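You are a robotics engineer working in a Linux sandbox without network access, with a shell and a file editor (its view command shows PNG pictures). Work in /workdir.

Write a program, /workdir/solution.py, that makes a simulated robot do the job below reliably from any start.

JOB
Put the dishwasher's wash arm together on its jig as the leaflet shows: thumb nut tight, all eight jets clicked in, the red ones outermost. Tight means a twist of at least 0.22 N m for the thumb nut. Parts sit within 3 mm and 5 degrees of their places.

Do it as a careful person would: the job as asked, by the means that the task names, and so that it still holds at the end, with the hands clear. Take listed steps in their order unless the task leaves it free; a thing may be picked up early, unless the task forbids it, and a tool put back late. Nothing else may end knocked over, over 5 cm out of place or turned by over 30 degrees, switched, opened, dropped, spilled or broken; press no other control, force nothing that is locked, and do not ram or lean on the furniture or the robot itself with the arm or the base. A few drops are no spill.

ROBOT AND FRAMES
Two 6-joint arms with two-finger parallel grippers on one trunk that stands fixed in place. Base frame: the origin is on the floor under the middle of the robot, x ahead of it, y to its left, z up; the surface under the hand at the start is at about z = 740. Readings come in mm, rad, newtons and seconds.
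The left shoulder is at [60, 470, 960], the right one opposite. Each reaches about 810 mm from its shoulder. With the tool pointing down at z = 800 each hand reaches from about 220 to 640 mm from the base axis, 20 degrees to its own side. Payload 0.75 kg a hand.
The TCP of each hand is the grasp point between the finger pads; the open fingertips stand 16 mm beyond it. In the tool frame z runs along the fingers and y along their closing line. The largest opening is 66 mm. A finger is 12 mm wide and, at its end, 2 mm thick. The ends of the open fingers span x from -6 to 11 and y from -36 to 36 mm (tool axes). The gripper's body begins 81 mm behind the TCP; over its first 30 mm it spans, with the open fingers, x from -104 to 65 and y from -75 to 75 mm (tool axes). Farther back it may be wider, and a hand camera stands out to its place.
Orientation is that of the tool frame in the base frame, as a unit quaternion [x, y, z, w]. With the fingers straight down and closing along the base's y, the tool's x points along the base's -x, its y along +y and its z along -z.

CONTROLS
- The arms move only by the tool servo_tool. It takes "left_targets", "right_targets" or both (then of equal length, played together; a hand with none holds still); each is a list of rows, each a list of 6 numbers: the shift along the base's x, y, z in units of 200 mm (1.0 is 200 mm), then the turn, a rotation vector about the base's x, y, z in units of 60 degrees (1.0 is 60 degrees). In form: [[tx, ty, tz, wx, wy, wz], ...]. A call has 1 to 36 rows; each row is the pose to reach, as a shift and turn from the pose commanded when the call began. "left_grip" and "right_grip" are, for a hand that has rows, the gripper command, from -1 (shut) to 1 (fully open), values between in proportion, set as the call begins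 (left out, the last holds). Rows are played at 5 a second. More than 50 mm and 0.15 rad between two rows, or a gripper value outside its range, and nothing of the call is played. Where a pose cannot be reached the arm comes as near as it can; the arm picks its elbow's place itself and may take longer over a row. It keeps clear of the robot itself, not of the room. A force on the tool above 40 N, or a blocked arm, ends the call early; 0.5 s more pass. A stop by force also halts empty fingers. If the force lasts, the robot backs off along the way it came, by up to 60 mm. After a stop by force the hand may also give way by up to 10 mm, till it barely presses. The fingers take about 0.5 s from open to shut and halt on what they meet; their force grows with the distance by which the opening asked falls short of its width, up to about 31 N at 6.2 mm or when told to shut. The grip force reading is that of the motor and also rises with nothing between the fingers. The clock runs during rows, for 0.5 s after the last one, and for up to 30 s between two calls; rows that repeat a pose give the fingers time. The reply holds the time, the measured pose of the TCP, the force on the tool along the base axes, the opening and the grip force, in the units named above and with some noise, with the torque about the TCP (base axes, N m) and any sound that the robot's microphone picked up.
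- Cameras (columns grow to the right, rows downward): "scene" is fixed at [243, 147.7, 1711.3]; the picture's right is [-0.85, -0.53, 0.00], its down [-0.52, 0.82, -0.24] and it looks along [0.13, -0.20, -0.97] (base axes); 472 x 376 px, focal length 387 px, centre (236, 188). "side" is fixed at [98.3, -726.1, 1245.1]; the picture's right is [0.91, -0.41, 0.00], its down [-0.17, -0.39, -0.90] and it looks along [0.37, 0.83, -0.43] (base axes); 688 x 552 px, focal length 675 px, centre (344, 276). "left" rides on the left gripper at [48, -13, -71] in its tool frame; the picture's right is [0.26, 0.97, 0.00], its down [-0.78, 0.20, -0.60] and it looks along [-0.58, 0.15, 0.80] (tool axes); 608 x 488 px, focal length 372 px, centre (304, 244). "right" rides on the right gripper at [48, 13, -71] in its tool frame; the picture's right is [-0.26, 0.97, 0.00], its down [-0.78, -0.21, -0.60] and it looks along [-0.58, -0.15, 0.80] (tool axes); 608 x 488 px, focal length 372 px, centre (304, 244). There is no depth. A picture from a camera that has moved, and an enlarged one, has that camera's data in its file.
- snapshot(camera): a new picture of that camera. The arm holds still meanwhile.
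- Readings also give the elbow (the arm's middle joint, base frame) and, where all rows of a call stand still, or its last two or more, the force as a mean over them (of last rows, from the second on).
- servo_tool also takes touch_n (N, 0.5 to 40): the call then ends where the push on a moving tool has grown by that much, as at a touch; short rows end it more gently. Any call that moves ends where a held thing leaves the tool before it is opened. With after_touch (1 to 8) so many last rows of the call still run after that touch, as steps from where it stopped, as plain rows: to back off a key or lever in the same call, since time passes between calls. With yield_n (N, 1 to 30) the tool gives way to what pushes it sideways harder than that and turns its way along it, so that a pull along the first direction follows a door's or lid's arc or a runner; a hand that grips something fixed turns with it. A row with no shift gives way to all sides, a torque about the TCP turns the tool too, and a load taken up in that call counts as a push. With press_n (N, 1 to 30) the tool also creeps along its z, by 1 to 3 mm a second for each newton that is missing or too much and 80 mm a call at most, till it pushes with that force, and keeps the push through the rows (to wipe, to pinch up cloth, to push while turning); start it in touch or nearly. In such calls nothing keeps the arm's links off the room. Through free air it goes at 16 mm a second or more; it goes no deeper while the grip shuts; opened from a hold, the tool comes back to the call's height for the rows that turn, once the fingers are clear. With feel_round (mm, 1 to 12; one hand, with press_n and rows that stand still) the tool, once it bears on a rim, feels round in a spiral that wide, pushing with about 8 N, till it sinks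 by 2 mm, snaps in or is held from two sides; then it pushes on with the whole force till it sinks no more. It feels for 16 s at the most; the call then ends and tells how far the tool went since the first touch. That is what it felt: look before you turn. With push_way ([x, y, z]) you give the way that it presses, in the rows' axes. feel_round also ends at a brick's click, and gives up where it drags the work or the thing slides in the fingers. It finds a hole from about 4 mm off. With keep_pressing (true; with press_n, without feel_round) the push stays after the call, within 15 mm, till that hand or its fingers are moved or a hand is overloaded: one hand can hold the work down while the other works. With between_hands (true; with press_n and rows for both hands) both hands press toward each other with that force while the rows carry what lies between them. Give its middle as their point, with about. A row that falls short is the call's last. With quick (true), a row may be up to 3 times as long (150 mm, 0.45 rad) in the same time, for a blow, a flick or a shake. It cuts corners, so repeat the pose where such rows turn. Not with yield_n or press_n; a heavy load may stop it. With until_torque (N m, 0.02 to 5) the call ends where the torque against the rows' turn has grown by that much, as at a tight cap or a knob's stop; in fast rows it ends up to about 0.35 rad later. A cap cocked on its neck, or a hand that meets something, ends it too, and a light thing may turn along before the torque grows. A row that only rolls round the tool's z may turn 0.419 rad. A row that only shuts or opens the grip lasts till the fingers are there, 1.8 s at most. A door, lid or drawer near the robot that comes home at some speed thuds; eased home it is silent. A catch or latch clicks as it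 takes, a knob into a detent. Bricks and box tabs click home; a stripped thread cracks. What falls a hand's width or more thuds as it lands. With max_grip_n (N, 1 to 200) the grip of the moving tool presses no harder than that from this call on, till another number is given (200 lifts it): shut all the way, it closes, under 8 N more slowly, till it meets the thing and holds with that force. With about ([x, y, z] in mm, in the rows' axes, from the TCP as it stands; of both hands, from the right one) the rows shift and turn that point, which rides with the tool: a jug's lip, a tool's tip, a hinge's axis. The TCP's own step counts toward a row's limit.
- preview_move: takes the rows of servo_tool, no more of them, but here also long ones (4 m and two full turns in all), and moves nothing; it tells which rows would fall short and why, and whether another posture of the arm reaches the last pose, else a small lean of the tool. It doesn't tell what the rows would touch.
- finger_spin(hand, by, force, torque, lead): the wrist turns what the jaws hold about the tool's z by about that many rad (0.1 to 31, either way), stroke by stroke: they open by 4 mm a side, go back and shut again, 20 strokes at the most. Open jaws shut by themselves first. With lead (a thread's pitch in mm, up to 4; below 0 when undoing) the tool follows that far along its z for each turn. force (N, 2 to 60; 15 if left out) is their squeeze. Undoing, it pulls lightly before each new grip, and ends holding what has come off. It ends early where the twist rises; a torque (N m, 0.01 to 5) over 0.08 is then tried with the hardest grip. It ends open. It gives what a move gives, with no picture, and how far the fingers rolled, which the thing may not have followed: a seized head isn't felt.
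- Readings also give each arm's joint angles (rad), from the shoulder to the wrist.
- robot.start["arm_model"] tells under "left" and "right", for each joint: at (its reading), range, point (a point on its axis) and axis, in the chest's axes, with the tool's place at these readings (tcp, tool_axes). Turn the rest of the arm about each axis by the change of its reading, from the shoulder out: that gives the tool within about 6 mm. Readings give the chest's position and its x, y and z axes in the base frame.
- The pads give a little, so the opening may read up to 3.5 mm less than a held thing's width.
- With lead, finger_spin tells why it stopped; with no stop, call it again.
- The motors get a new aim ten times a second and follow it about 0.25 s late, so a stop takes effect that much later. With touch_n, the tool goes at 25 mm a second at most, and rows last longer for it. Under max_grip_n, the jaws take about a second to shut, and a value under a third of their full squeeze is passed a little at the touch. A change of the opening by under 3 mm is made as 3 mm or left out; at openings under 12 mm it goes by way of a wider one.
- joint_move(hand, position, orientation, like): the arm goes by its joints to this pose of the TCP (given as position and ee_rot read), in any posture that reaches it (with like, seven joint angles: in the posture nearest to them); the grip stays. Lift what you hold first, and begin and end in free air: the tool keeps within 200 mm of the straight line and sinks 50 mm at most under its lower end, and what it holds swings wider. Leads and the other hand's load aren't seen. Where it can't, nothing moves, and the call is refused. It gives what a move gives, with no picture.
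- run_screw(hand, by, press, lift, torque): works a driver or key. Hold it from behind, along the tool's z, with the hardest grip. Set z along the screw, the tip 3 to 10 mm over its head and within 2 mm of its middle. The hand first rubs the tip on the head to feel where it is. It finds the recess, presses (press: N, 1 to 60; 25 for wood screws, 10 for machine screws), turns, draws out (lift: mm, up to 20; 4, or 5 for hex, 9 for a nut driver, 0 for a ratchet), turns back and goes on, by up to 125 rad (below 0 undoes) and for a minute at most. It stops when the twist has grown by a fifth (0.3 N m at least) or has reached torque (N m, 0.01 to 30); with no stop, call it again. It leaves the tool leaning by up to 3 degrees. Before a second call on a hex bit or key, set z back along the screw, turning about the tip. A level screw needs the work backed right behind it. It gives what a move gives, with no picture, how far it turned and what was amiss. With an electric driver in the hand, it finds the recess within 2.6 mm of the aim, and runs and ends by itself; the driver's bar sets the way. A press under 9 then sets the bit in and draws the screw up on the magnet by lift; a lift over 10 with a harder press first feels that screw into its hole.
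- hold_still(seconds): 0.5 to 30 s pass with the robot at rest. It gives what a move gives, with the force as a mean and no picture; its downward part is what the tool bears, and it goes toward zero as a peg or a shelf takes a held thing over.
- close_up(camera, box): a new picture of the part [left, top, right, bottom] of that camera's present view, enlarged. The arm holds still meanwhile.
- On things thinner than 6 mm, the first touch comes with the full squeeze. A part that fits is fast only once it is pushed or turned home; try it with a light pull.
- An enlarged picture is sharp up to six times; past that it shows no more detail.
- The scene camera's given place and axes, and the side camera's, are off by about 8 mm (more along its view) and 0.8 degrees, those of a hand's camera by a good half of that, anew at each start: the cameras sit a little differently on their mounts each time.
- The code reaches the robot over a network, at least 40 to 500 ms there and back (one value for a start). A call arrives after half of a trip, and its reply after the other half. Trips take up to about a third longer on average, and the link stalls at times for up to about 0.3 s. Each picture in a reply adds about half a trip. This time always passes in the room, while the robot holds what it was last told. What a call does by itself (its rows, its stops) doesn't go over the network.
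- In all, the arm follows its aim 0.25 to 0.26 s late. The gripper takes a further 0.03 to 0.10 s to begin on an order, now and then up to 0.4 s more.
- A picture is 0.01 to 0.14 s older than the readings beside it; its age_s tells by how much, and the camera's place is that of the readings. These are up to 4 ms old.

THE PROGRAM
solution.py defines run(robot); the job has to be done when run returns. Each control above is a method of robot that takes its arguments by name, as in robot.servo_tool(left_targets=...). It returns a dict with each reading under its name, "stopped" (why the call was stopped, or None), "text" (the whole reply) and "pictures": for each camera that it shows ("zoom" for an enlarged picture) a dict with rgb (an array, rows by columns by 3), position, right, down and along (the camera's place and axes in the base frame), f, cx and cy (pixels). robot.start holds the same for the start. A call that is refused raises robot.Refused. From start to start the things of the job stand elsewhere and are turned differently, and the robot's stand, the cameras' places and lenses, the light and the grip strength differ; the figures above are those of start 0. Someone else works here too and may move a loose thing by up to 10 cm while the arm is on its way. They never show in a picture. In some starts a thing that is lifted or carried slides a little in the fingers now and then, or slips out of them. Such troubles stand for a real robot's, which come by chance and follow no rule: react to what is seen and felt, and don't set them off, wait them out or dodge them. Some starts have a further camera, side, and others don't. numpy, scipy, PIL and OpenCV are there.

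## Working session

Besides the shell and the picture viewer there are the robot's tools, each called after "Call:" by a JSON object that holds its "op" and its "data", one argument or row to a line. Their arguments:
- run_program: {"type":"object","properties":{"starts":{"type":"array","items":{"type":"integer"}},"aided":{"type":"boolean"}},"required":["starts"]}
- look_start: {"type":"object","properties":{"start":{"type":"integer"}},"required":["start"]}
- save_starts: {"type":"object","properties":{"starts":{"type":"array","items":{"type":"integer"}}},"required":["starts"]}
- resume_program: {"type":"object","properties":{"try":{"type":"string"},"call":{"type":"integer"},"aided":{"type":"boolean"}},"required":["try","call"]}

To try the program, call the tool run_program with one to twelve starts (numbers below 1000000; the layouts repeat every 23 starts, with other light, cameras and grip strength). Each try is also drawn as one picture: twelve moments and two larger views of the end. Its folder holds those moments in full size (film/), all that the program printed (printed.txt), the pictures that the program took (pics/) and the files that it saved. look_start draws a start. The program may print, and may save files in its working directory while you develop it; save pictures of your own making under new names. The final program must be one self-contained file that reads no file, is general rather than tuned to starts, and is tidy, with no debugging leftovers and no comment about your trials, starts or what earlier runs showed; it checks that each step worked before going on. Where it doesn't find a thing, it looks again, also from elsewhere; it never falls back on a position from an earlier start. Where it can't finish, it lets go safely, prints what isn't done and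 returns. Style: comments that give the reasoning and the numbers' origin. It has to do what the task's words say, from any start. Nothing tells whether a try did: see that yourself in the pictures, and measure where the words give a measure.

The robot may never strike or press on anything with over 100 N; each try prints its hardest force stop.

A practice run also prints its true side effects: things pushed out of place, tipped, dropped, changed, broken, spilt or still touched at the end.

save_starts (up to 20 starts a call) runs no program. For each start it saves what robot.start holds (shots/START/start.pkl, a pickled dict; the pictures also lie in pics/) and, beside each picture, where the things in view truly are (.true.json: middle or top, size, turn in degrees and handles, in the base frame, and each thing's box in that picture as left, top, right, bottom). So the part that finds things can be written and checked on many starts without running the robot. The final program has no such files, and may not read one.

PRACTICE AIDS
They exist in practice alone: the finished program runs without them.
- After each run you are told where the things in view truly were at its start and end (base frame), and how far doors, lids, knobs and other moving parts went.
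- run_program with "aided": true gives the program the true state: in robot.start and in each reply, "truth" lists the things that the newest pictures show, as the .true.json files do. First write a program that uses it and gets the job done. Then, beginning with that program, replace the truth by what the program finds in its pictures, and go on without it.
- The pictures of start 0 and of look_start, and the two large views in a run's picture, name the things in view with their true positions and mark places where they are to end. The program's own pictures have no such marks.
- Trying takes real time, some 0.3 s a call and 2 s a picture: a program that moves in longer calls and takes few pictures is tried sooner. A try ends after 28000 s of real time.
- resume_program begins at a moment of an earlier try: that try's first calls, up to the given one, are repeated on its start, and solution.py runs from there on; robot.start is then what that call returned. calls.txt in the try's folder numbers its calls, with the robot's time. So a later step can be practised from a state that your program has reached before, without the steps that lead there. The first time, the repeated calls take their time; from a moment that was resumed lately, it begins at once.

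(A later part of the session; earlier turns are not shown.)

```bash
cd /workdir; cat src/p1_base.py src/p2_shapes.py
```

```text
import cv2
import numpy as np
from scipy.spatial import ConvexHull
from scipy.spatial.transform import Rotation

X_AXIS, Y_AXIS, UP = np.eye(3)
DEG = np.pi / 180


def log(*a, **k): pass


# ---------------------------------------------------------------- poses (4 x 4 matrices, mm)

def unit(v):
    return np.asarray(v, float) / (np.linalg.norm(v) + 1e-12)


def turn(vector):
    """Rotation matrix of a rotation vector."""
    return cv2.Rodrigues(np.array(vector, float).reshape(3))[0]


def turn_of(R):
    """Rotation vector of a rotation matrix."""
    return Rotation.from_matrix(R).as_rotvec()


def angle_between(a, b):
    return float(np.arccos(np.clip(unit(a) @ unit(b), -1, 1)))


def heading(angle):
    return np.array([np.cos(angle), np.sin(angle), 0.0])


def pose(p=(0, 0, 0), R=None):
    T = np.eye(4)
    T[:3, 3] = p
    if R is not None:
        T[:3, :3] = R
    return T


def inverse(T):
    return pose(-T[:3, :3].T @ T[:3, 3], T[:3, :3].T)


def apply(T, points):
    return np.asarray(points, float) @ T[:3, :3].T + T[:3, 3]


def nudged(T, step):
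    """T shifted by step[:3] and turned about its own origin by step[3:] (outer axes)."""
    return pose(T[:3, 3] + step[:3], turn(step[3:]) @ T[:3, :3])


def shifted(T, shift):
    return pose(T[:3, 3] + shift, T[:3, :3])


def step_between(A, B):
    """The step for which nudged(A, step) is B."""
    return np.r_[B[:3, 3] - A[:3, 3], turn_of(B[:3, :3] @ A[:3, :3].T)]


def turned_about(T, point, vector):
    R = turn(vector)
    return pose(point + R @ (T[:3, 3] - point), R @ T[:3, :3])


def axes_along(z, y=None):
    """Right-handed axes with this z, and a y as near to the given one as can be."""
    z = unit(z)
    if y is None:
        y = np.cross(UP, z) if abs(z[2]) < 0.9 else Y_AXIS
    x = unit(np.cross(y, z))
    return np.column_stack([x, np.cross(z, x), z])


# ---------------------------------------------------------------- shapes of the things

class Shape:
    """What a thing shows (edges, sampled each mm) and what it fills (convex solids)."""

    def __init__(self):
        self.edges = np.zeros((0, 7))      # point, tangent, count along the edge
        self.cones = []                    # (z0, r0, z1, r1): their outline depends on the eye
        self.solids = []                   # planes (n, d), inside where n.x + d < 0
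        self.hulls = []                    # the corners of each solid
        self.corners = np.zeros((0, 3))

    def line(self, a, b):
        self.edges = np.vstack([self.edges, line_samples(a, b)])
        return self

    def circle(self, z, r, x=0.0, y=0.0):
        n = max(12, int(2 * np.pi * r))
        a = np.arange(n) * 2 * np.pi / n
        self.edges = np.vstack([self.edges, np.column_stack(
            [x + r * np.cos(a), y + r * np.sin(a), np.full(n, z), -np.sin(a), np.cos(a), 0 * a, np.arange(n)])])
        return self

    def rectangle(self, z, hx, hy, x=0.0, rounding=0.0):
        for s in (-1, 1):
            self.line([x - hx + rounding, s * hy, z], [x + hx - rounding, s * hy, z])
            self.line([x + s * hx, rounding - hy, z], [x + s * hx, hy - rounding, z])
        return self

    def hull(self, points):
        planes = ConvexHull(points).equations
        self.solids.append(planes[np.unique(np.round(planes, 4), axis=0, return_index=True)[1]])
        self.hulls.append(points)
        self.corners = np.vstack(self.hulls)
        self.low, self.high = self.corners.min(0), self.corners.max(0)
        return self

    def box(self, xs, ys, zs):
        return self.hull(np.array([[x, y, z] for x in xs for y in ys for z in zs], float))

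    def lathe(self, profile, rims):
        """A round, convex piece about z from (z, radius) pairs; rims lists those that show as a circle."""
        a = np.arange(16) * np.pi / 8
        self.hull(np.array([[r * np.cos(t), r * np.sin(t), z] for z, r in profile for t in a]))
        self.cones += [(*low, *high) for low, high in zip(profile, profile[1:])]
        for i in rims:
            self.circle(*profile[i])
        return self

    def skin(self, spacing):
        """Points all over its surface."""
        points = []
        for corners in self.hulls:
            for a, b, c in corners[ConvexHull(corners).simplices]:
                n = int(2 * max(np.linalg.norm([a - b, b - c, c - a], axis=1)) / spacing) + 1
                i, j = np.triu_indices(n + 1)
                points.append(a + np.outer(i, b - a) / n + np.outer(n - j, c - a) / n)
        points = np.vstack(points)
        return np.vstack([self.corners, points[np.unique(np.round(points / spacing), axis=0, return_index=True)[1]]])

    def samples(self, eye):
        """All edge samples as seen from eye (own frame): the fixed ones and the round outlines."""
        out = [self.edges]
        for z0, r0, z1, r1 in self.cones:
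            cosine = (r0 + (r1 - r0) / (z1 - z0) * (eye[2] - z0)) / (np.hypot(*eye[:2]) + 1e-9)
            if abs(cosine) < 1:
                for s in (-1, 1):
                    u = heading(np.arctan2(eye[1], eye[0]) + s * np.arccos(cosine))
                    out.append(line_samples(r0 * u + z0 * UP, r1 * u + z1 * UP))
        return np.vstack(out)


def line_samples(a, b):
    a, b = np.array(a, float), np.array(b, float)
    n = max(1, int(np.linalg.norm(b - a)))
    k = np.arange(n)
    return np.column_stack([a + np.outer((k + 0.5) / n, b - a), np.tile(unit(b - a), (n, 1)), k])


# The dimensions (mm) were measured on enlarged pictures of the parts. Each thing has its origin
# in the middle of its underside, a jet in the middle of its head's cylinder, z from stem to tip.
HUB_TOP, FLANGE, BAR, ARM_HEIGHT, RING_HEIGHT, SPINDLE_TOP = 30.0, 8.0, 18.0, 28.0, 12.0, 91.3
BLUE_HOLES, RED_HOLES = (-118, -82, -46, 46, 82, 118), (-154, 154)
JET_RADIUS, JET_END, JET_SHOULDER, JET_TIP = 8.5, -16.5, -6.5, 11.5


def jig_shape():
    s = Shape().box((-114.2, 114.2), (-34.4, 34.4), (0, 6)).rectangle(6, 114.2, 34.4)
    s.lathe([(6, 20), (HUB_TOP, 20)], [1]).lathe([(HUB_TOP, 4.9), (90, 4.9), (SPINDLE_TOP, 4)], [0, 2])
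    for x in (-98, 98):
        s.box((x - 4.3, x + 4.3), (-23, 23), (6, 37.5)).rectangle(6, 4.3, 23, x)
        for side in (-1, 1):
            s.circle(8, 3.9, np.sign(x) * 60, side * 25)
            s.hull(np.array([[x + dx, side * y, z] for dx in (-4.3, 4.3) for y in (16.6, 23) for z in (37.5, 45)]
                            + [[x + dx, side * y, 51.4] for dx in (-2.5, 2.5) for y in (20.5, 23)]))
            for dx in (-4.3, 4.3):
                s.line([x + dx, side * 23, 6], [x + dx, side * 23, 45])
                s.line([x + dx, side * 16.6, 37.5], [x + dx, side * 16.6, 45])
            s.line([x + side * 4.3, -16.6, 37.5], [x + side * 4.3, 16.6, 37.5])
    return s


def arm_shape():
    s = Shape().box((-172, 172), (-16, 16), (0, BAR)).rectangle(BAR, 172, 15.8, rounding=8)
    s.lathe([(BAR, 15.8), (ARM_HEIGHT, 15.8)], [1]).circle(ARM_HEIGHT - 1, 9.5)
    for x in BLUE_HOLES + RED_HOLES:
        s.circle(BAR, 6.05 if x in RED_HOLES else 4.63, x)
    return s


def drainer_shape():
    s = Shape().box((-90, 90), (-42, 42), (0, 16)).rectangle(16, 90, 42).rectangle(0, 90, 42)
    for x in (-70.5, -23.5, 23.5, 70.5):       # the holes that look the same either way round
        s.circle(16, 5.03, x, np.sign(x) * 23.5)
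    return s


def jet_shape(stem):
    return (Shape().lathe([(JET_END, stem - 1.38), (JET_END + 2.5, stem), (JET_SHOULDER, stem)], [0])
            .lathe([(JET_SHOULDER, JET_RADIUS), (6.5, JET_RADIUS), (JET_TIP, 5.0)], [0, 1, 2]))


SHAPES = {
    "jig": jig_shape(),
    "wash arm": arm_shape(),
    "drainer": drainer_shape(),
    "mat": Shape().box((-256, 256), (-190, 190), (-3, -1)).rectangle(0, 256, 190, rounding=16),
    "tray": Shape().box((-63, 63), (-53, 53), (0, 31)),
    "bush": Shape().lathe([(0, 17), (FLANGE, 17)], [0, 1]).lathe([(FLANGE, 9), (32.6, 9), (34, 7.8)], [1])
    .circle(34, 5.3),
    "thrust ring": Shape().lathe([(0, 16), (RING_HEIGHT, 16)], [0, 1]).circle(RING_HEIGHT, 6.1),
    "thumb nut": Shape().lathe([(0, 11), (6, 11)], [0]).lathe([(6, 17), (18, 16.8)], [0, 1]).circle(17.3, 5.6),
    "blue jet": jet_shape(4.5),
    "red jet": jet_shape(6.05),
}


def finger_corners(gap, side, back):
    """Corners of a finger's section, back mm behind its end, in the tool frame.

    The finger is a wedge; the slopes were fitted to its outline in the hand camera."""
    return np.array([[x, side * (gap / 2 + y), 16 - back]
                     for x in (FINGER_X - 5 - 0.384 * back, FINGER_X + 5 + 0.192 * back)
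                     for y in (0.108 * back - 0.07, 1.4 + 0.445 * back)])


FINGER_X = 4.2


def finger_shape(gap):
    s = Shape()
    for side in (-1, 1):
        end, middle, root = (finger_corners(gap, side, back) for back in (0, 42, 58))
        s.hull(np.vstack([end, middle]))
        # The rounded root bulges toward the camera; it only hides, its outline isn't used.
        s.hull(np.vstack([middle] + [root + [dx, 0, dz] for dx in (0, 9) for dz in (4, -14)]))
        s.line(end[0], middle[0]).line(end[3], middle[3]).line(end[0], end[2]).line(end[1], end[3])
    return s


def hand_skins():
    """Points on one finger (shut, on the +y side) and on the rest of the hand, in the tool frame.

    The body's boxes were read off pictures of the hand: rail, wrist, the block at -x, the camera."""
    finger = Shape().hull(np.vstack([finger_corners(0, 1, back) for back in (0, 30)])).skin(2.5)
    root = Shape().hull(np.vstack([finger_corners(0, 1, back) for back in (30, 52)])).box((-22, 24), (4, 28), (-70, -36))
    body = (Shape().box((-24, 24), (-76, 76), (-102, -66)).box((-30, 26), (-32, 32), (-215, -102))
            .box((-108, -60), (-24, 24), (-140, -92)).box((-60, -30), (-20, 20), (-140, -108))
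            .box((24, 66), (-24, 24), (-94, -66)))
    return np.vstack([finger, root.skin(7)]), body.skin(11)


FINGER_SKIN, BODY_SKIN = hand_skins()


class Thing:
    def __init__(self, kind, T, shape=None):
        self.kind, self.T, self.shape = kind, T, shape or SHAPES[kind]
        self.fitted = False                # sits in its place of the assembly

    @property
    def p(self):
        return self.T[:3, 3]

    @property
    def axis(self):
        return self.T[:3, 2]

    def moved(self, T):
        """A stand-in of this thing at another pose."""
        return Thing(self.kind, T, self.shape)

    def ball(self):
        low, high = self.shape.low, self.shape.high
        return apply(self.T, (low + high) / 2), np.linalg.norm(high - low) / 2

    def distance(self, points):
        """About how far the points are outside it (below 0: inside)."""
        local = apply(inverse(self.T), points)
        return np.min([(local @ P[:, :3].T + P[:, 3]).max(-1) for P in self.shape.solids], axis=0)
```

```bash
cd /workdir; cat src/p3_vision.py
```

```text
# ---------------------------------------------------------------- seeing: fitting shapes to edges

class View:
    """A picture with its camera, whose pose T has the columns right, down, along."""

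    def __init__(self, picture, T=None):
        self.rgb, self.f = picture["rgb"], picture["f"]
        self.centre = np.array([picture["cx"], picture["cy"]]) - 0.5
        self.size = np.array(self.rgb.shape[1::-1])
        axes = np.column_stack([picture[k] for k in ("right", "down", "along")])
        self.given = pose(picture["position"], Rotation.from_matrix(axes).as_matrix())
        self.T = self.given if T is None else T
        # The root of the brightness makes edges in shade count about as much as those in glare.
        self.image = cv2.GaussianBlur(16 * np.sqrt(self.rgb.astype(np.float32) + 8), (0, 0), 0.8)

    def project(self, points):
        v = apply(inverse(self.T), points)
        return v[..., :2] / np.maximum(v[..., 2:], 1.0) * self.f + self.centre

    def shows(self, points, border=4):
        uv = self.project(points)
        return ((uv > border) & (uv < self.size - 1 - border)).all(-1) & ((points - self.T[:3, 3]) @ self.T[:3, 2] > 10)

    def ray(self, uv):
        return unit(self.T[:3, :3] @ np.r_[(np.asarray(uv) - self.centre) / self.f, 1])

    def on_level(self, uv, z):
        ray = self.ray(uv)
        return self.T[:3, 3] + ray * (z - self.T[2, 3]) / ray[2]

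    def pixels(self, image, uv):
        uv = uv.astype(np.float32)
        return cv2.remap(image, uv[..., 0], uv[..., 1], cv2.INTER_LINEAR, borderMode=cv2.BORDER_REPLICATE)


def hidden(eye, points, things, grow=-0.3):
    """Which points lie behind one of the things, these taken as grow mm larger."""
    out = np.zeros(len(points), bool)
    rays = points - eye
    for thing in things:
        centre, radius = thing.ball()
        along = np.clip(rays @ (centre - eye) / (rays * rays).sum(1), 0, 1)
        near = np.flatnonzero(~out & (np.linalg.norm(eye + along[:, None] * rays - centre, axis=1) < radius + 2))
        if not len(near):
            continue
        start, way = apply(inverse(thing.T), eye), rays[near] @ thing.T[:3, :3]
        for P in thing.shape.solids:
            rate = way @ P[:, :3].T + 1e-12
            t = -(P[:, :3] @ start + P[:, 3] - grow) / rate
            out[near] |= np.where(rate < 0, t, 0).max(1).clip(0) < np.where(rate > 0, t, 1).min(1).clip(None, 1)
    return out


def visible_edges(view, thing, others, masks=(), spacing=4.0):
    """The thing's edge samples (own frame) that the view shows, about spacing px apart.

    masks are things of less sure outline (the own hand); they hide a little more."""
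    eye = view.T[:3, 3]
    E = thing.shape.samples(apply(inverse(thing.T), eye))
    E = E[view.shows(apply(thing.T, E[:, :3]))]
    if not len(E):
        return E
    points = apply(thing.T, E[:, :3])
    per_mm = np.linalg.norm(view.project(points + E[:, 3:6] @ thing.T[:3, :3].T) - view.project(points), axis=1)
    keep = E[:, 6] % np.maximum(1, np.round(spacing / (per_mm + 1e-6))) == 0
    E, points = E[keep], points[keep]
    return E[~(hidden(eye, points, [thing] + [t for t in others if t is not thing]) | hidden(eye, points, masks, 0.8))]


def edge_geometry(view, thing, E):
    """Pixels and picture normals of edge samples, their points, and px along the normal per mm."""
    points = apply(thing.T, E[:, :3])
    uv = view.project(points)
    tangent = view.project(points + 0.05 * E[:, 3:6] @ thing.T[:3, :3].T) - uv
    normal = tangent[:, ::-1] * [-1, 1] / (np.linalg.norm(tangent, axis=1)[:, None] + 1e-12)
    depth = (points - view.T[:3, 3]) @ view.T[:3, 2]
    slope = np.column_stack([normal * view.f, -((uv - view.centre) * normal).sum(1)]) / depth[:, None]
    return uv, normal, points, slope @ view.T[:3, :3].T


def nearest_edge(view, uv, normal, spread):
    """Offset (px) along each normal to the likeliest edge of the picture, and trust in it (0 to 1)."""
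    d = np.arange(-2.5 * spread - 1.5, 2.5 * spread + 1.6, 0.5)
    line = uv[:, None] + d[:, None] * normal[:, None]
    sideways = 1.5 * normal[:, None, ::-1] * [-1, 1]
    left, middle, right = (view.pixels(view.image, line + k * sideways) for k in (-1, 0, 1))
    profile = (left + middle + right) / 3
    across = np.linalg.norm(profile[:, 2:] - profile[:, :-2], axis=2)
    # An edge that runs another way than the model's changes sideways, too, and counts less.
    strength = (across - 0.5 * np.linalg.norm(right - left, axis=2)[:, 1:-1] / 3)[:, 1:-1]
    d = d[2:-2]
    peak = (across[:, 1:-1] >= across[:, 2:]) & (across[:, 1:-1] > across[:, :-2])
    score = peak * np.clip(strength - 2, 0, 30) * np.exp(-0.5 * (d / spread) ** 2)
    row, best = np.arange(len(uv)), score.argmax(1)
    a, b, c = (across[row, best + k] for k in range(3))
    offset = d[best] + np.clip(0.25 * (a - c) / np.minimum(a - 2 * b + c, -1e-6), -0.5, 0.5)
    return offset, np.clip((strength[row, best] - 2.5) / 8, 0, 1) * (score.max(1) > 0)


EDGE_NOISE = 0.8       # px; twice the scatter, since neighbouring samples share their errors
FINE = (3, 2, 1.4, 1.2)
WIDE = (8, 7, 6, 5, 4) + FINE


def fit(sights, free, spreads=FINE, others=(), masks=()):
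    """Moves cameras and things till the things' edges lie on the pictures' edges.

    sights maps each view to the things in it; others and masks only hide. free maps a thing, or a
    tuple of views from one camera, to its 6 x k matrix of likely errors: the columns are steps (see
    nudged) of one standard deviation. Returns each thing's support (the share of its visible samples
    that lie on an edge, and their number) and the covariances."""
    slots, size = {}, 0
    for key, basis in free.items():
        slots[key], size = slice(size, size + basis.shape[1]), size + basis.shape[1]
    movers = {key: key if isinstance(key, tuple) else (key,) for key in free}
    first = {key: movers[key][0].T for key in free}
    x, H = np.zeros(size), np.eye(size)
    for count, spread in enumerate(spreads):
        if count == 0 or spread == FINE[1]:
            pairs = [(v, t, visible_edges(v, t, [*things, *others], masks)) for v, things in sights.items() for t in things]
            pairs = [pair for pair in pairs if len(pair[2])]
        H, g, tally = np.eye(size), -x, {t: np.zeros(2) for things in sights.values() for t in things}
        for view, thing, E in pairs:
            uv, normal, points, slope = edge_geometry(view, thing, E)
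            offset, trust = nearest_edge(view, uv, normal, spread)
            tally[thing] += [((np.abs(offset) < 1.3) * np.minimum(1, 3 * trust)).sum(), len(E)]
            weight = trust / (1 + (offset / (0.8 * spread)) ** 2) ** 2 / max(EDGE_NOISE, 0.5 * spread) ** 2
            J = np.zeros((len(E), size))
            for key, basis in free.items():
                sign = 1 if key is thing else -1 if view in movers[key] else 0
                if sign:
                    lever = points - movers[key][0].T[:3, 3]
                    J[:, slots[key]] = sign * np.hstack([slope, np.cross(lever, slope)]) @ basis
            H += J.T @ (J * weight[:, None])
            g = g + J.T @ (weight * offset)
        if size:
            x = x + np.linalg.solve(H, g)
        for key, basis in free.items():
            for mover in movers[key]:
                mover.T = nudged(first[key], basis @ x[slots[key]])
    covariance = np.linalg.inv(H)
    return ({t: (n[0] / max(n[1], 1), int(n[1])) for t, n in tally.items()},
            {key: basis @ covariance[slots[key], slots[key]] @ basis.T for key, basis in free.items()})


def loose(shift, spin=0.0, tilt=0.0, rise=0.0):
    """Likely errors of a thing on a level surface (mm and rad), for fit."""
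    return np.diag([shift, shift, rise, tilt, tilt, spin])


def direction_field(image, shrink, blur):
    """Edge directions as (cos 2a, sin 2a), near 1 long on any clear edge, shrunk and blurred."""
    gx, gy = (cv2.Sobel(image, cv2.CV_32F, *k, scale=0.125) for k in ((1, 0), (0, 1)))
    xx, yy, xy = (gx * gx).sum(2), (gy * gy).sum(2), (gx * gy).sum(2)
    field = np.dstack([xx - yy, 2 * xy]) / (xx + yy + 40)[..., None]
    return cv2.GaussianBlur(cv2.resize(field, None, fx=1 / shrink, fy=1 / shrink, interpolation=cv2.INTER_AREA),
                            (0, 0), blur)


def direction_template(uv, normal, shape, weight=1.0):
    template = np.zeros((*shape, 2), np.float32)
    at = np.round(uv).astype(int)
    ok = ((at >= 0) & (at < shape[::-1])).all(1)
    value = np.column_stack([normal[:, 0] ** 2 - normal[:, 1] ** 2, 2 * normal[:, 0] * normal[:, 1]]) * weight
    np.add.at(template, (at[ok, 1], at[ok, 0]), value[ok])
    return template


def rough_camera_poses(view, things, masks, reach, count=3):
    """Camera poses, turned by up to reach (rad) and moved along the view, under which the edges agree best."""
    parts = [edge_geometry(view, t, E) for t in things for E in [visible_edges(view, t, things, masks)] if len(E)]
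    if not parts:
        return []
    uv, normal, points = (np.vstack([part[k] for part in parts]) for k in range(3))
    depth = np.median((points - view.T[:3, 3]) @ view.T[:3, 2])
    field, pad = direction_field(view.image, 4, 0.8), int(reach * view.f / 4) + 2
    padded = cv2.copyMakeBorder(field, pad, pad, pad, pad, cv2.BORDER_CONSTANT)
    found = []
    for spin in np.arange(-int(reach / 0.025), int(reach / 0.025) + 1) * 0.025:
        Q = turn(spin * UP)[:2, :2]
        for scale in (0.94, 0.97, 1, 1.03, 1.06):
            at = (scale * (uv - view.centre) @ Q.T + view.centre + 0.5) / 4 - 0.5
            score = cv2.matchTemplate(padded, direction_template(at, normal @ Q.T, field.shape[:2]), cv2.TM_CCORR)
            _, best, _, place = cv2.minMaxLoc(score)
            found.append((best, spin, scale, (np.array(place) - pad) * 4 / view.f))
    return [view.T @ pose([0, 0, depth * (1 - 1 / scale)], turn([0, 0, -spin]) @ turn([dv, -du, 0]))
            for _, spin, scale, (du, dv) in sorted(found, key=lambda f: -f[0])[:count]]
```

```bash
cd /workdir; cat src/p4_arm.py
```

```text
# ---------------------------------------------------------------- the arms

class Trouble(Exception):
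    """A step didn't work out; whoever catches it looks again and tries anew."""


def about(axis, angle):
    """Rotation matrices about x, y or z (0, 1, 2), for one angle or many."""
    angle = np.asarray(angle, float)
    R = np.zeros(angle.shape + (3, 3))
    i, j = (axis + 1) % 3, (axis + 2) % 3
    R[..., axis, axis] = 1
    R[..., i, i] = R[..., j, j] = np.cos(angle)
    R[..., j, i], R[..., i, j] = np.sin(angle), -np.sin(angle)
    return R


JOINTS = [0, 1, 3, 4, 5, 6]            # of the seven readings; the third joint doesn't move


class Kinematics:
    """Waist, shoulder, elbow and a wrist of three joints that meet in a point.

    The angles are: the arm's bearing, the upper arm's lean, the elbow's bend (0: straight),
    forearm roll, wrist pitch and tool roll. Sizes and ranges come from the robot's arm model."""

    def __init__(self, start, hand):
        model = start["arm_model"][hand]
        shoulder, elbow, wrist = (np.array(model["point"][i]) for i in (1, 3, 5))
        self.shoulder = shoulder + start["chest position"]
        self.upper, self.fore = np.linalg.norm(elbow - shoulder), np.linalg.norm(wrist - elbow)
        self.tool = np.linalg.norm(model["tcp"] - wrist)
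        crank = angle_between(elbow - shoulder, UP) * np.sign(model["at"][1] + 0.2) - model["at"][1]
        self.zero = np.array([0, crank, -crank, 0, 0, 0])
        mirror = np.sign(model["axis"][0][2])
        self.signs = np.array([mirror, 1, 1, mirror, 1, mirror])
        self.low, self.high = np.array(model["range"])[JOINTS].T + self.zero
        # A straight elbow or wrist counts as an end, too: there the joints race for a small move.
        self.low[[2, 3, 4]], self.high[3] = (0.2, -2.2, 0.15), 2.2

    def from_readings(self, angles, position):
        """The angles as read (to 0.5 mrad), made finer by the position, which is read to 0.1 mm."""
        q = np.array(angles)[JOINTS] * self.signs + self.zero
        J = self.jacobian(q)[:3]
        return q + J.T @ np.linalg.solve(J @ J.T + 100 ** 2 * np.eye(3), position - self.forward(q)[0][:3, 3])

    def forward(self, q):
        """The tool's pose, and a point on each joint's axis with that axis."""
        waist = about(2, q[0])
        fore = waist @ about(1, q[1] + q[2] - np.pi / 2)
        rolled = fore @ about(0, q[3])
        hand = rolled @ about(1, q[4]) @ about(0, q[5])
        elbow = self.shoulder + self.upper * (waist @ about(1, q[1]))[:, 2]
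        wrist = elbow + self.fore * fore[:, 0]
        T = pose(wrist + self.tool * hand[:, 0], hand[:, ::-1] * [-1, 1, 1])
        return (T, np.array([self.shoulder, self.shoulder, elbow, wrist, wrist, wrist]),
                np.array([UP, waist[:, 1], waist[:, 1], fore[:, 0], rolled[:, 1], hand[:, 0]]))

    def jacobian(self, q):
        T, points, axes = self.forward(q)
        return np.vstack([np.cross(axes, T[:3, 3] - points).T, axes.T])

    def joints(self, T):
        """The angles for one tool pose or many, with the elbow up and the wrist pitched down."""
        R = T[..., :3, :3]
        v = T[..., :3, 3] - self.tool * R[..., 2] - self.shoulder
        far = np.linalg.norm(v, axis=-1)
        bend = np.arccos(np.clip((far ** 2 - self.upper ** 2 - self.fore ** 2) / (2 * self.upper * self.fore), -1, 1))
        lean = np.arccos(v[..., 2] / far) - np.arctan2(self.fore * np.sin(bend), self.upper + self.fore * np.cos(bend))
        bearing = np.arctan2(v[..., 1], v[..., 0])
        fore = about(2, bearing) @ about(1, lean + bend - np.pi / 2)
        W = np.swapaxes(fore, -1, -2) @ (R[..., ::-1] * [1, 1, -1])
        return np.stack([bearing, lean, bend, np.arctan2(W[..., 1, 0], -W[..., 2, 0]),
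                         np.arccos(np.clip(W[..., 0, 0], -1, 1)), np.arctan2(W[..., 0, 1], W[..., 0, 2])], axis=-1)

    def slack(self, q):
        """The least angle left to a joint's end."""
        return np.minimum(q - self.low, self.high - q).min(-1)


class Calibration:
    """Learns from pictures how the true tool pose differs from the one that the motors report.

    A Kalman filter over: an offset of each joint, of the tool, of the arm's foot, sag in
    proportion to reach, and a small rest that holds only near the posture where it was seen."""

    SPREAD = np.r_[[0.02, 0.02, 0.02, 0.04, 0.04, 0.04], [2, 2, 2, 0.01, 0.01], [15, 15, 10, 0.012, 0.012],
                   [0.004, 0.004, 0.004], [0.4, 0.4, 0.4, 0.0015, 0.0015, 0.0015]]

    def __init__(self, kinematics):
        self.kinematics = kinematics
        self.x, self.P, self.last = np.zeros(len(self.SPREAD)), np.diag(self.SPREAD ** 2), None

    def kept(self, q):
        return 0.0 if self.last is None else np.exp(-np.linalg.norm(q - self.last) / 0.7)

    def effects(self, q):
        T, points, axes = self.kinematics.forward(q)
        p, R, J = T[:3, 3], T[:3, :3], self.kinematics.jacobian(q)
        foot = np.block([[np.eye(3), np.cross(np.eye(3)[:2], p - points[0]).T], [np.zeros((3, 3)), np.eye(3)[:, :2]]])
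        lever = (np.cross(p - points, -UP) * axes).sum(1) / [1, 500, 300, 200, 200, 1]
        return np.hstack([J, np.kron(np.eye(2), R)[:, :5], foot, (J * lever)[:, [1, 2, 4]], np.eye(6)])

    def state_at(self, q):
        fade = np.r_[np.ones(len(self.x) - 6), np.full(6, self.kept(q))]
        return self.x * fade, self.P * np.outer(fade, fade) + np.diag((1 - fade ** 2) * self.SPREAD ** 2)

    def error(self, q):
        return self.effects(q) @ self.state_at(q)[0]

    def doubt(self, q):
        """Covariance of the true tool pose."""
        A = self.effects(q)
        return A @ self.state_at(q)[1] @ A.T

    def loosen(self, share):
        """Takes back some of the trust in what was learnt."""
        self.P = self.P + np.diag((share * self.SPREAD) ** 2)

    def learn(self, q, change, covariance):
        """Takes in a fit that began at the expected pose, with doubt(q) as its prior."""
        A, (x, P) = self.effects(q), self.state_at(q)
        S = A @ P @ A.T
        gain = P @ A.T @ np.linalg.inv(S)
        self.x, self.P, self.last = x + gain @ change, P - gain @ (S - covariance) @ gain.T, q


def nominal_mount(hand):
    """The hand camera in the tool frame, as the robot's description gives it."""
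    s = 1 if hand == "right" else -1
    axes = [[-0.256 * s, 0.967, 0], [-0.776, -0.205 * s, -0.597], [-0.577, -0.153 * s, 0.802]]
    return pose([48, 12.7 * s, -71], Rotation.from_matrix(np.transpose(axes)).as_matrix())


# A joint stays put till its command leads it by about this much (rad; from slow moves to and fro).
PLAY = np.array([2.5, 14, 6, 2, 2, 3]) / 1000
STILL = np.array([0.4, 1.5, 0.8, 2, 2, 4]) / 1000      # less than this is no move of a joint


def eased(rows):
    """Shares of a way, one a row, that start and end gently and go 1 / rows of it at the fastest."""
    n = int(np.pi / 2 * rows) + 1
    return 0.5 - 0.5 * np.cos(np.pi * np.arange(1, n + 1) / n)


class Arm:
    """One arm. All poses that go in and out are true ones, in the frame of the table's map."""

    def __init__(self, robot, hand):
        self.robot, self.hand, self.reply = robot, hand, robot.start
        self.kinematics = Kinematics(robot.start, hand)
        self.calibration = Calibration(self.kinematics)
        self.mount, self.mount_known = nominal_mount(hand), False
        self.lead = np.zeros(6)            # how far the command is ahead of the joints
        self.side = np.zeros(6)            # the way that each joint moved last
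        self.held, self.in_hand, self.parked = None, None, False

    # --- readings

    def reading(self, name):
        return self.reply[f"{self.hand}_{name}"]

    @property
    def gap(self):
        return self.reading("finger_gap")

    @property
    def q(self):
        return self.kinematics.from_readings(self.reading("joint angles"), self.reading("position"))

    @property
    def T(self):
        return self.pose_at(self.q)

    def pose_at(self, q):
        return nudged(self.kinematics.forward(q)[0], self.calibration.error(q))

    def joints_for(self, T):
        q = self.kinematics.joints(T)
        for _ in range(3):
            error = self.calibration.error(q)
            q = self.kinematics.joints(pose(T[:3, 3] - error[:3], turn(-error[3:]) @ T[:3, :3]))
        return q

    def masks(self):
        """What hides the bench from the hand's camera."""
        fingers = Thing("fingers", self.T, finger_shape(self.gap))
        return [fingers] + ([self.held.moved(self.T @ self.in_hand)] if self.held else [])

    # --- moving

    def send(self, commands, **options):
        """Plays joint commands as rows, from the command that stands; returns why it stopped, if so."""
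        base = self.q + self.lead
        options = {f"{self.hand}_grip" if k == "grip" else k: v for k, v in options.items()}
        for i in range(0, len(commands), 20):
            start = self.kinematics.forward(base)[0]
            rows = [(step_between(start, self.kinematics.forward(c)[0]) / np.repeat([200, np.pi / 3], 3)).tolist()
                    for c in commands[i:i + 20]]
            self.reply = self.robot.servo_tool(**{f"{self.hand}_targets": rows}, **options)
            if self.reply["stopped"]:
                self.lead = np.zeros(6)
                return self.reply["stopped"]
            base = commands[i:i + 20][-1]
        self.lead = base - self.q
        return None

    def filled(self, commands, mm=47.0, rad=0.14):
        """The commands with others put in between, so that no row is longer than mm and rad."""
        out, last = [], self.q + self.lead
        for c in commands:
            step = step_between(self.kinematics.forward(last)[0], self.kinematics.forward(c)[0])
            n = int(max(np.linalg.norm(step[:3]) / mm, np.linalg.norm(step[3:]) / rad, np.abs(c - last).max() / 0.3)) + 1
            out += [last + (c - last) * (k + 1) / n for k in range(n)]
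            last = c
        return out

    def follow(self, path, wait=1, play=1.0, **options):
        """Moves through joint angles, one a row. A joint that turns back is led through its play."""
        before, side, commands = self.q, self.side, []
        for q in path:
            side = np.where(np.abs(q - before) > STILL, np.sign(q - before), side)
            commands.append(q + self.lead + play * PLAY * (side - self.side))
            before = q
        stop = self.send(self.filled(commands + commands[-1:] * wait), **options)
        self.side = side
        if stop:
            raise Trouble(f"the {self.hand} arm was stopped: {stop}")

    def nearest_joints(self, T):
        return np.clip(self.joints_for(T), self.kinematics.low + 0.01, self.kinematics.high - 0.01)

    def line(self, start, T, mm=12.0, rad=0.07):
        """Joint angles along the straight way from start to T."""
        step = step_between(start, T)
        shares = eased(max(np.linalg.norm(step[:3]) / mm, np.linalg.norm(step[3:]) / rad))
        return [self.nearest_joints(nudged(start, step * share)) for share in shares]

    def sweep(self, start, q):
        """Joint angles along the straight way in joint space, at up to 40 mm or 0.13 rad a row."""
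        rates = [self.kinematics.jacobian(start + share * (q - start)) @ (q - start) for share in (0.2, 0.5, 0.8)]
        rows = max(max(np.linalg.norm(r[:3]) / 55, np.linalg.norm(r[3:]) / 0.17) for r in rates)
        return [start + share * (q - start) for share in eased(rows)]

    def move(self, T, mm=12.0, **options):
        """Goes straight to T through free air; it ends some millimetres off."""
        self.follow(self.line(self.T, T, mm), **options)

    def step(self, change):
        """A small step (see nudged). The joints' own jolts loosen them, so half the play is enough."""
        self.follow([self.q + np.linalg.solve(self.kinematics.jacobian(self.q), change)], wait=0, play=0.5)

    def steer(self, T, drop):
        """One step toward T, down by drop at most. Each new aim is about 0.4 mm off at random, so
        the step takes out only 0.6 of the error; that holds the tool within about 0.6 mm of its line."""
        change = 0.6 * step_between(self.T, T)
        change[2] = max(1.25 * change[2], -drop)
        self.step(change)

    def reach(self, T, within=0.8, drop=4.0):
        """Comes down to T from some millimetres over it, with the sideways error taken out on the way."""
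        for _ in range(12):
            miss = step_between(self.T, T)
            aside = np.hypot(*miss[:2])
            if max(aside, abs(miss[2])) < within:
                break
            self.steer(T, drop if aside < 1 - miss[2] / 5 else 0.5)
        log('reach', _, step_between(self.T, T) * [1, 1, 1, 57, 57, 57])

    def grip(self, gap, force=200, wait=4):
        """Asks for an opening (mm; 0 shuts with the given force) while the arm stays as it is."""
        self.send([self.q + self.lead] * wait, grip=float(np.clip(gap / 33 - 1, -1, 1)), max_grip_n=force)

    def view(self):
        return View(self.robot.snapshot(camera=self.hand)["pictures"][self.hand], self.T @ self.mount)

    def find_mount(self):
        """Finds where the camera sits on the hand, from the fingers' outlines at several openings."""
        sights = {}
        for gap in (8, 22, 36, 50):
            self.grip(gap)
            view = self.view()
            sights[view] = [Thing("fingers", pose(), finger_shape(self.gap))]
        views, results = tuple(sights), []
        # The cameras are said to be off by some mm and half a degree: start from several places.
        for shift in [np.zeros(3), *(3 * s * self.mount[:3, k] for s in (-1, 1) for k in (0, 1))]:
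            for view in views:
                view.T = shifted(self.mount, shift)
            support = fit(sights, {views: np.diag([3, 3, 3, 0.008, 0.008, 0.008])}, WIDE)[0]
            results.append((np.mean([share for share, _ in support.values()]), views[0].T))
        log('mount', self.hand, [round(r[0], 2) for r in results], step_between(self.mount, max(results, key=lambda r: r[0])[1]) * [1, 1, 1, 57, 57, 57])
        score, mount = max(results, key=lambda r: r[0])
        if score < 0.5:
            raise Trouble(f"the {self.hand} fingers aren't seen clearly")
        self.mount, self.mount_known = mount, True
```

```bash
cd /workdir; cat src/p5_survey.py src/p6_bench.py
```

```text
# ---------------------------------------------------------------- finding the things

TABLE = 741.0          # the mat's level in the map; the calibration takes up any difference
AREA = ((190, 790), (-400, 540))       # x and y of the bench as far as either arm could work on it


def mosaic(robot, camera, area, mm_per_px=0.7):
    """One sharp picture of an area of the bench, put together from enlargements of a fixed camera."""
    whole = View(robot.start["pictures"][camera])
    (x0, x1), (y0, y1) = area
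    grid = np.array([[x, y, TABLE + z] for x in np.linspace(x0, x1, 25) for y in np.linspace(y0, y1, 25) for z in (0, 60)])
    uv = whole.project(grid[whole.shows(grid, 0)]) + 0.5
    zoom = float(np.clip(np.linalg.norm(grid.mean(0) - whole.T[:3, 3]) / whole.f / mm_per_px, 1, 6))
    low, high, tile = uv.min(0), uv.max(0), whole.size / zoom
    size = np.ceil((high - low) * zoom).astype(int)
    centre = (whole.centre + 0.5 - low) * zoom
    total, weight = np.zeros((*size[::-1], 3), np.float32), np.zeros(size[::-1], np.float32)
    # Tiles overlap a little and fade into each other, so that their seams make no edges.
    fade = np.outer(*(np.minimum(np.minimum(np.arange(n), np.arange(n)[::-1]), 12) for n in whole.size[::-1]))
    counts = np.maximum(1, np.ceil((high - low) / tile / 0.95)).astype(int)
    for i, j in np.ndindex(*counts):
        middle = low + (np.array([i, j]) + 0.5) * (high - low) / counts
        if not (np.abs(uv - middle) < tile / 2).all(1).any():
            continue
        corner = np.clip(middle - tile / 2, 0, whole.size - tile)
        part = robot.close_up(camera=camera, box=np.r_[corner, corner + tile].tolist())["pictures"]["zoom"]
        k = zoom * whole.f / part["f"]
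        M = np.column_stack([k * np.eye(2), centre - 0.5 - k * (np.array([part["cx"], part["cy"]]) - 0.5)])
        share = cv2.warpAffine(fade.astype(np.float32), M, tuple(size))
        total += share[..., None] * cv2.warpAffine(part["rgb"], M, tuple(size), flags=cv2.INTER_CUBIC,
                                                    borderMode=cv2.BORDER_REPLICATE)
        weight += share
    rgb = (total / np.maximum(weight, 1e-6)[..., None]).round().astype(np.uint8)
    return View({**robot.start["pictures"][camera], "rgb": rgb, "f": zoom * whole.f, "cx": centre[0], "cy": centre[1]})


def colour_mask(view, kind):
    """Where the picture has this kind's colour. Ratios bear up under any light; 12 quiets dark grain."""
    r, g, b = np.moveaxis(cv2.GaussianBlur(view.rgb.astype(np.float32), (0, 0), 1.0) + 12, 2, 0)
    if kind == "blue jet":
        return (b > 1.28 * g) & (b > 1.5 * r)
    if kind in ("red jet", "tray"):
        return (r > 1.75 * g) & (r > 1.75 * b)
    if kind == "thumb nut":
        return (r > 1.6 * b) & (g > 1.35 * b) & (r > g)
    if kind == "mat":
        return (g > 1.12 * r) & (g > b)
    return np.maximum(np.maximum(r, g), b) < 1.45 * np.minimum(np.minimum(r, g), b)


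def silhouette(view, things, box=None):
    """Which pixels (of the box left, top, right, bottom) the things cover."""
    left, top, right, bottom = (0, 0, *view.size) if box is None else box
    out = np.zeros((bottom - top, right - left), np.uint8)
    for thing in things:
        for corners in thing.shape.hulls:
            uv = np.clip(view.project(apply(thing.T, corners)) - [left, top], -4000, 4000)
            cv2.fillConvexPoly(out, cv2.convexHull(np.round(16 * uv).astype(np.int32)), 1, shift=4)
    return out > 0


def colour_share(view, thing, mask, others=()):
    """How much of what the view shows of the thing has the mask's colour, and how many pixels that is."""
    uv = view.project(apply(thing.T, thing.shape.corners))
    box = np.r_[np.clip(uv.min(0), 0, view.size - 2), np.clip(uv.max(0) + 1, 1, view.size)].astype(int)
    box[2:] = np.maximum(box[2:], box[:2] + 1)
    shown = silhouette(view, [thing], box) & ~silhouette(view, others, box)
    return mask[box[1]:box[3], box[0]:box[2]][shown].sum() / max(shown.sum(), 1), int(shown.sum())


def level_grid(area, level):
    """Points a mm apart over an area at a height above the bench; x runs along the rows."""
    x, y = np.meshgrid(np.arange(*area[0], 1.0), np.arange(*area[1], 1.0))
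    return np.dstack([x, y, np.full_like(x, TABLE + level)])


def find_patch(view, kind, area, level):
    """The mat or the tray: the rectangle round the largest patch of its colour, or None."""
    points = level_grid(area, level)
    mask = view.pixels(colour_mask(view, kind).astype(np.uint8), view.project(points)) * view.shows(points)
    mask = cv2.morphologyEx(mask, cv2.MORPH_CLOSE, np.ones((5, 5)))
    mask = cv2.morphologyEx(mask, cv2.MORPH_OPEN, np.ones((25, 25)))        # drops what is as small as a jet
    outlines = cv2.findContours(mask, cv2.RETR_EXTERNAL, cv2.CHAIN_APPROX_SIMPLE)[0]
    if not outlines:
        return None
    largest = max(outlines, key=cv2.contourArea)
    middle, (length, width), yaw = cv2.minAreaRect(np.vstack(outlines) if kind == "mat" else largest)
    return Thing(kind, pose(np.r_[points[0, 0, :2] + middle, TABLE], turn((yaw + 90 * (width > length)) * DEG * UP)))


def outline_matches(view, kind, area, level, yaws, count):
    """Poses on the bench at which the edges that this kind has at that level best match the picture."""
    points = level_grid(area, level)
    field = direction_field(view.pixels(view.image, view.project(points)), 2, 0.8)
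    field *= view.shows(points[::2, ::2])[:field.shape[0], :field.shape[1], None]
    E = SHAPES[kind].edges
    E = E[(np.abs(E[:, 2] - level) < 2.5) & (np.abs(E[:, 5]) < 0.1)]
    best, turns = np.full(field.shape[:2], -1, np.float32), np.zeros(field.shape[:2])
    for yaw in yaws:
        R = turn(yaw * UP)
        at = (E[:, :3] @ R.T)[:, :2] / 2
        half = np.ceil(np.abs(at).max(0)).astype(int)
        template = direction_template(at + half, np.cross(UP, E[:, 3:6] @ R.T), 2 * half[::-1] + 1, 1 / len(E))
        padded = cv2.copyMakeBorder(field, half[1], half[1], half[0], half[0], cv2.BORDER_CONSTANT)
        score = cv2.matchTemplate(padded, template, cv2.TM_CCORR)
        turns[score > best], best = yaw, np.maximum(score, best)
    found = []
    for _ in range(count):
        u, v = cv2.minMaxLoc(best)[3]
        found.append(pose(points[2 * v, 2 * u] + [0.5, 0.5, -level], turn(turns[v, u] * UP)))
        cv2.circle(best, (u, v), 4, -1, -1)
    return found


# For each kind: the level of its plainest edges, and the turns (degrees) to try.
SEARCHES = {"jig": (6, np.arange(0, 180, 2)), "drainer": (16, np.arange(0, 180, 3)),
            "wash arm": (BAR, np.arange(0, 180, 1.5)), "thumb nut": (18, [0]), "bush": (FLANGE, [0]),
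            "thrust ring": (RING_HEIGHT, [0])}
ROUND, JETS = ("bush", "thrust ring", "thumb nut"), {"blue jet": 6, "red jet": 2}


def level_under(point, things):
    """Height of what a small thing would rest on there: the jig's plate, the drainer or the bench."""
    for thing in things:
        height = {"jig": 6, "drainer": 16}.get(thing.kind)
        if height and thing.distance(np.r_[point[:2], TABLE + 3]) < 0:
            return TABLE + height
    return TABLE


def find_thing(view, kind, area, known, masks=()):
    """The likeliest thing of this kind that isn't one of the known ones, or None."""
    level, yaws = SEARCHES[kind]
    mask, brightness = colour_mask(view, kind), view.rgb.mean(2)
    # Ring and bush have no hue; the one is darker than the bench as a whole, the other lighter.
    mask &= {"thrust ring": brightness < np.median(brightness), "bush": brightness > np.median(brightness)}.get(kind, True)
    best, best_score = None, 0.5
    for T in outline_matches(view, kind, area, level, np.array(yaws) * DEG, 12 if kind in ROUND else 3):
        if kind in ROUND:
            floor = level_under(T[:3, 3], known)
            T[:3, 3] = view.on_level(view.project(T[:3, 3] + level * UP), floor + level) - level * UP
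        thing = Thing(kind, T)
        if any(t.distance(thing.p + (level + 1) * UP) < 0 for t in known):
            continue
        score, count = fit({view: [thing]}, {thing: loose(4, 0.03)}, (4, 3) + FINE, known, masks)[0][thing]
        if kind in ROUND:
            score *= min(1, colour_share(view, thing, mask, masks)[0] / 0.6)
        if count > 15 and score > best_score:
            best, best_score = thing, score
    return best


def lying(kind, point, yaw):
    return Thing(kind, pose(point, axes_along(heading(yaw))))


def jet_freedom(jet, shift=2.0):
    """Likely errors of a jet that lies or stands on something; it may also rest aslant on an edge."""
    basis = np.zeros((6, 5))
    basis[:3, :3], basis[3:, 3:] = np.diag([shift, shift, 0.5]), jet.T[:3, :2] * [0.2, 0.1]
    return basis


def find_jets(view, kind, area, known, masks=()):
    """All jets of this colour but the known ones, the thickest patch of colour first."""
    mask = colour_mask(view, kind)
    same = [t for t in known if t.kind == kind or (kind, t.kind) == ("red jet", "tray")]
    mask &= ~cv2.dilate(silhouette(view, same).astype(np.uint8), np.ones((7, 7))).astype(bool)
    mask = cv2.morphologyEx(mask.astype(np.uint8), cv2.MORPH_CLOSE, np.ones((3, 3)))
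    found = []
    for _ in range(40):
        _, radius, _, peak = cv2.minMaxLoc(cv2.distanceTransform(mask, cv2.DIST_L2, 5))
        if radius < 4:
            break
        floor = level_under(view.on_level(peak, TABLE + 11), known)
        centre = view.on_level(peak, floor + JET_RADIUS)
        px_per_mm = view.f / max((centre - view.T[:3, 3]) @ view.T[:3, 2], 1)
        jet = None
        if 4.5 < radius / px_per_mm < 11.5 and all(low < c < high for c, (low, high) in zip(centre, area)):
            guesses = [lying(kind, centre + shift * heading(yaw), yaw)
                       for yaw in np.arange(24) * np.pi / 12 for shift in (-3, 0, 3)]
            for way, height in ((UP, -JET_END), (-UP, JET_TIP), (UP, -JET_SHOULDER)):
                guesses.append(Thing(kind, pose(view.on_level(peak, floor + height), axes_along(way))))
            jet = best_jet(view, guesses, mask > 0, known + found, masks)
        if jet:
            found.append(jet)
            mask[cv2.dilate(silhouette(view, [jet]).astype(np.uint8), np.ones((5, 5))) > 0] = 0
        cv2.circle(mask, peak, int(radius) + 2, 0, -1)
    return found


def best_jet(view, guesses, mask, others, masks):
    """Refines the guesses that cover the most colour and the least else; returns the best, or None."""
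    def cover(jet):
        share, count = colour_share(view, jet, mask)
        return count * (share - 0.45)

    best, best_score = None, 0.0
    guesses = sorted(guesses, key=cover, reverse=True)
    tried = []
    for jet in guesses:
        if len(tried) == 3:
            break
        if all(angle_between(jet.axis, axis) > 0.9 for axis in tried):
            tried.append(jet.axis)
            support = fit({view: [jet]}, {jet: jet_freedom(jet)}, FINE, others, masks)[0][jet][0]
            score = cover(jet) * (1 + support)
            if score > best_score and support > 0.5 and colour_share(view, jet, mask)[0] > 0.6:
                best, best_score = jet, score
    return best


# ---------------------------------------------------------------- the map of the bench

class Bench:
    """Where everything is. The first survey sets the frame; the arms are calibrated against it."""

    def __init__(self, robot):
        self.robot, self.things, self.scene_camera, self.area = robot, [], None, AREA

    def all(self, *kinds, fitted=None):
        return [t for t in self.things if t.kind in kinds and fitted in (None, t.fitted)]

    def one(self, kind):
        if not self.all(kind):
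            raise Trouble(f"the {kind} isn't in sight")
        return self.all(kind)[0]

    def freedom(self, thing, shift):
        """Likely errors of a thing's place in the map, for fit; None for what can't have moved."""
        if thing.kind == "jig":
            return None
        if thing.kind in JETS:
            return jet_freedom(thing, shift)
        if thing.kind in ROUND:
            return loose(shift, 0, 0.02, 0.4)
        return loose(shift, shift / 150, 0.002, 0.3)

    def survey(self, view=None):
        """Finds all loose things anew with the scene camera. The arms have to be out of its way."""
        view = view or mosaic(self.robot, "scene", self.area)
        first = self.scene_camera is None
        if first:
            mat = find_patch(view, "mat", AREA, 0)
            if not mat:
                raise Trouble("the mat isn't in sight")
            fit({view: [mat]}, {mat: loose(3, 0.01)}, (4, 3) + FINE)
            # Parts lie on the mat or close by; beyond it stand the leaflet and the next station.
            corners = apply(mat.T, mat.shape.corners)
            self.area = np.column_stack([corners.min(0)[:2] - [40, 40], corners.max(0)[:2] + [45, 190]])
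            self.things = [mat]
        else:
            view.T = self.scene_camera
        before = self.things
        self.things = [t for t in before if t.fitted or t.kind in ("mat", "jig")]
        self.things += filter(None, [find_patch(view, "tray", self.area + [[-60, 0], [0, 120]], 20)])
        self.search(view, before)
        if first:
            # The known sizes and the level bench correct the camera's height and tilt, and so the map's scale.
            free = {t: jet_freedom(t, 20) if t.kind in JETS else loose(20, 0.03) for t in self.things}
            fit({view: self.things}, {**free, (view,): np.diag([8, 8, 15, 0.014, 0.014, 0.014])})
            self.scene_camera = view.T

    def search(self, view, before=(), masks=()):
        """Adds to the map what it lacks and the view shows; before are places worth trying first."""
        for kind in SEARCHES:
            for old in [t for t in before if t.kind == kind and not self.all(kind)]:
                if fit({view: [old]}, {old: self.freedom(old, 1)}, FINE, self.things, masks)[0][old][0] > 0.7:
                    self.things.append(old)
            if not self.all(kind):
                self.things += filter(None, [find_thing(view, kind, self.area, self.things, masks)])
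        for kind, count in JETS.items():
            self.things += find_jets(view, kind, self.area, self.things, masks)[:count - len(self.all(kind))]

    def look(self, arm, focus=None):
        """Takes a picture with the hand's camera, learns from it where the hand truly is, and, with a
        thing in focus, where that thing is. Returns the view and each thing's support in it."""
        view, q, expected = arm.view(), arm.q, arm.T
        masks = arm.masks()
        things = [t for t in self.things if t is not arm.held]
        poses = {t: t.T for t in things}
        for attempt in range(3):
            basis = np.linalg.cholesky(arm.calibration.doubt(q))
            basis[:3] += np.cross(basis[3:].T, view.T[:3, 3] - expected[:3, 3]).T
            nominal = view.T = expected @ arm.mount
            # How far, as an angle at the camera, the bench may be from where it is expected in the picture.
            unsure = np.linalg.norm(basis[3:]) + np.linalg.norm(basis[:3]) / (nominal[2, 3] - TABLE + 50)
            starts = [nominal] if unsure < 0.03 else rough_camera_poses(view, things, masks, min(2 * unsure, 0.2))
            results = []
            for view.T in starts:
                free = {t: self.freedom(t, 2.0 if t is focus else 0.2 if t.fitted else 0.7) for t in things}
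                free = {(view,): basis, **{t: b for t, b in free.items() if b is not None}}
                support, doubts = fit({view: things}, free, FINE if unsure < 0.008 else WIDE[2:], masks=masks)
                share, count = np.array(list(support.values())).T
                results.append(((share * count).sum() / (count.sum() + 20), view.T, doubts[view, ], support,
                                {t: t.T for t in things}))
                for t in things:
                    t.T = poses[t]
            score, view.T, doubt, support, seen = max(results, key=lambda r: r[0], default=(0, nominal, 0, 0, 0))
            log('look', arm.hand, 'unsure %.3f score %.2f' % (unsure, score), step_between(expected, view.T @ inverse(arm.mount)) * [1, 1, 1, 57, 57, 57], view=view, things=[t.moved(seen[t]) for t in things] if seen else [], masks=masks)
            if score > 0.5:
                break
            arm.calibration.loosen(0.15 * (attempt + 1))
        else:
            raise Trouble(f"the {arm.hand} hand's picture doesn't match the map")
        actual = view.T @ inverse(arm.mount)
        shift = np.eye(6)
        shift[:3, 3:] = np.cross(np.eye(3), actual[:3, 3] - view.T[:3, 3]).T
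        arm.calibration.learn(q, step_between(expected, actual), shift @ doubt @ shift.T)
        if focus:
            focus.T = seen[focus]
        return view, support

    # --- room for the hand

    def clearance(self, T, gap, skip=(), held=None, reach=0.0, standin=None):
        """Least distance (mm) between the hand at T and everything else; its body counts 6 mm larger.

        held are further points in the tool frame, standin a further thing; up to x = reach there is room."""
        finger = FINGER_SKIN + [0, gap / 2, 0]
        parts = [finger, finger * [1, -1, 1], BODY_SKIN] + ([] if held is None else [held])
        points = apply(T, np.vstack(parts))
        extra = np.repeat([0, 0, 6, 0][:len(parts)], [len(p) for p in parts])
        height = points[:, 2] - TABLE
        (_, far), (_, left) = self.area
        # A fingertip may brush the bench. The leaflet leans back from the mat's far edge by over 15 degrees;
        # the next station's parts are under 180 mm high.
        room = np.minimum.reduce([3 * height - 2 * extra, max(far - 45, reach) + 0.27 * height - points[:, 0],
                                  np.maximum(left - 20 - points[:, 1], height - 180)])
        least = (room - extra).min()
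        low = height < 140
        points, extra = points[low], extra[low]
        for thing in [t for t in self.things if t not in skip and t.kind != "mat"] + ([standin] if standin else []):
            local = apply(inverse(thing.T), points)
            near = ((local > thing.shape.low - 25) & (local < thing.shape.high + 25)).all(1)
            if near.any():
                least = min(least, (thing.distance(points[near]) - extra[near]).min())
        return least
```

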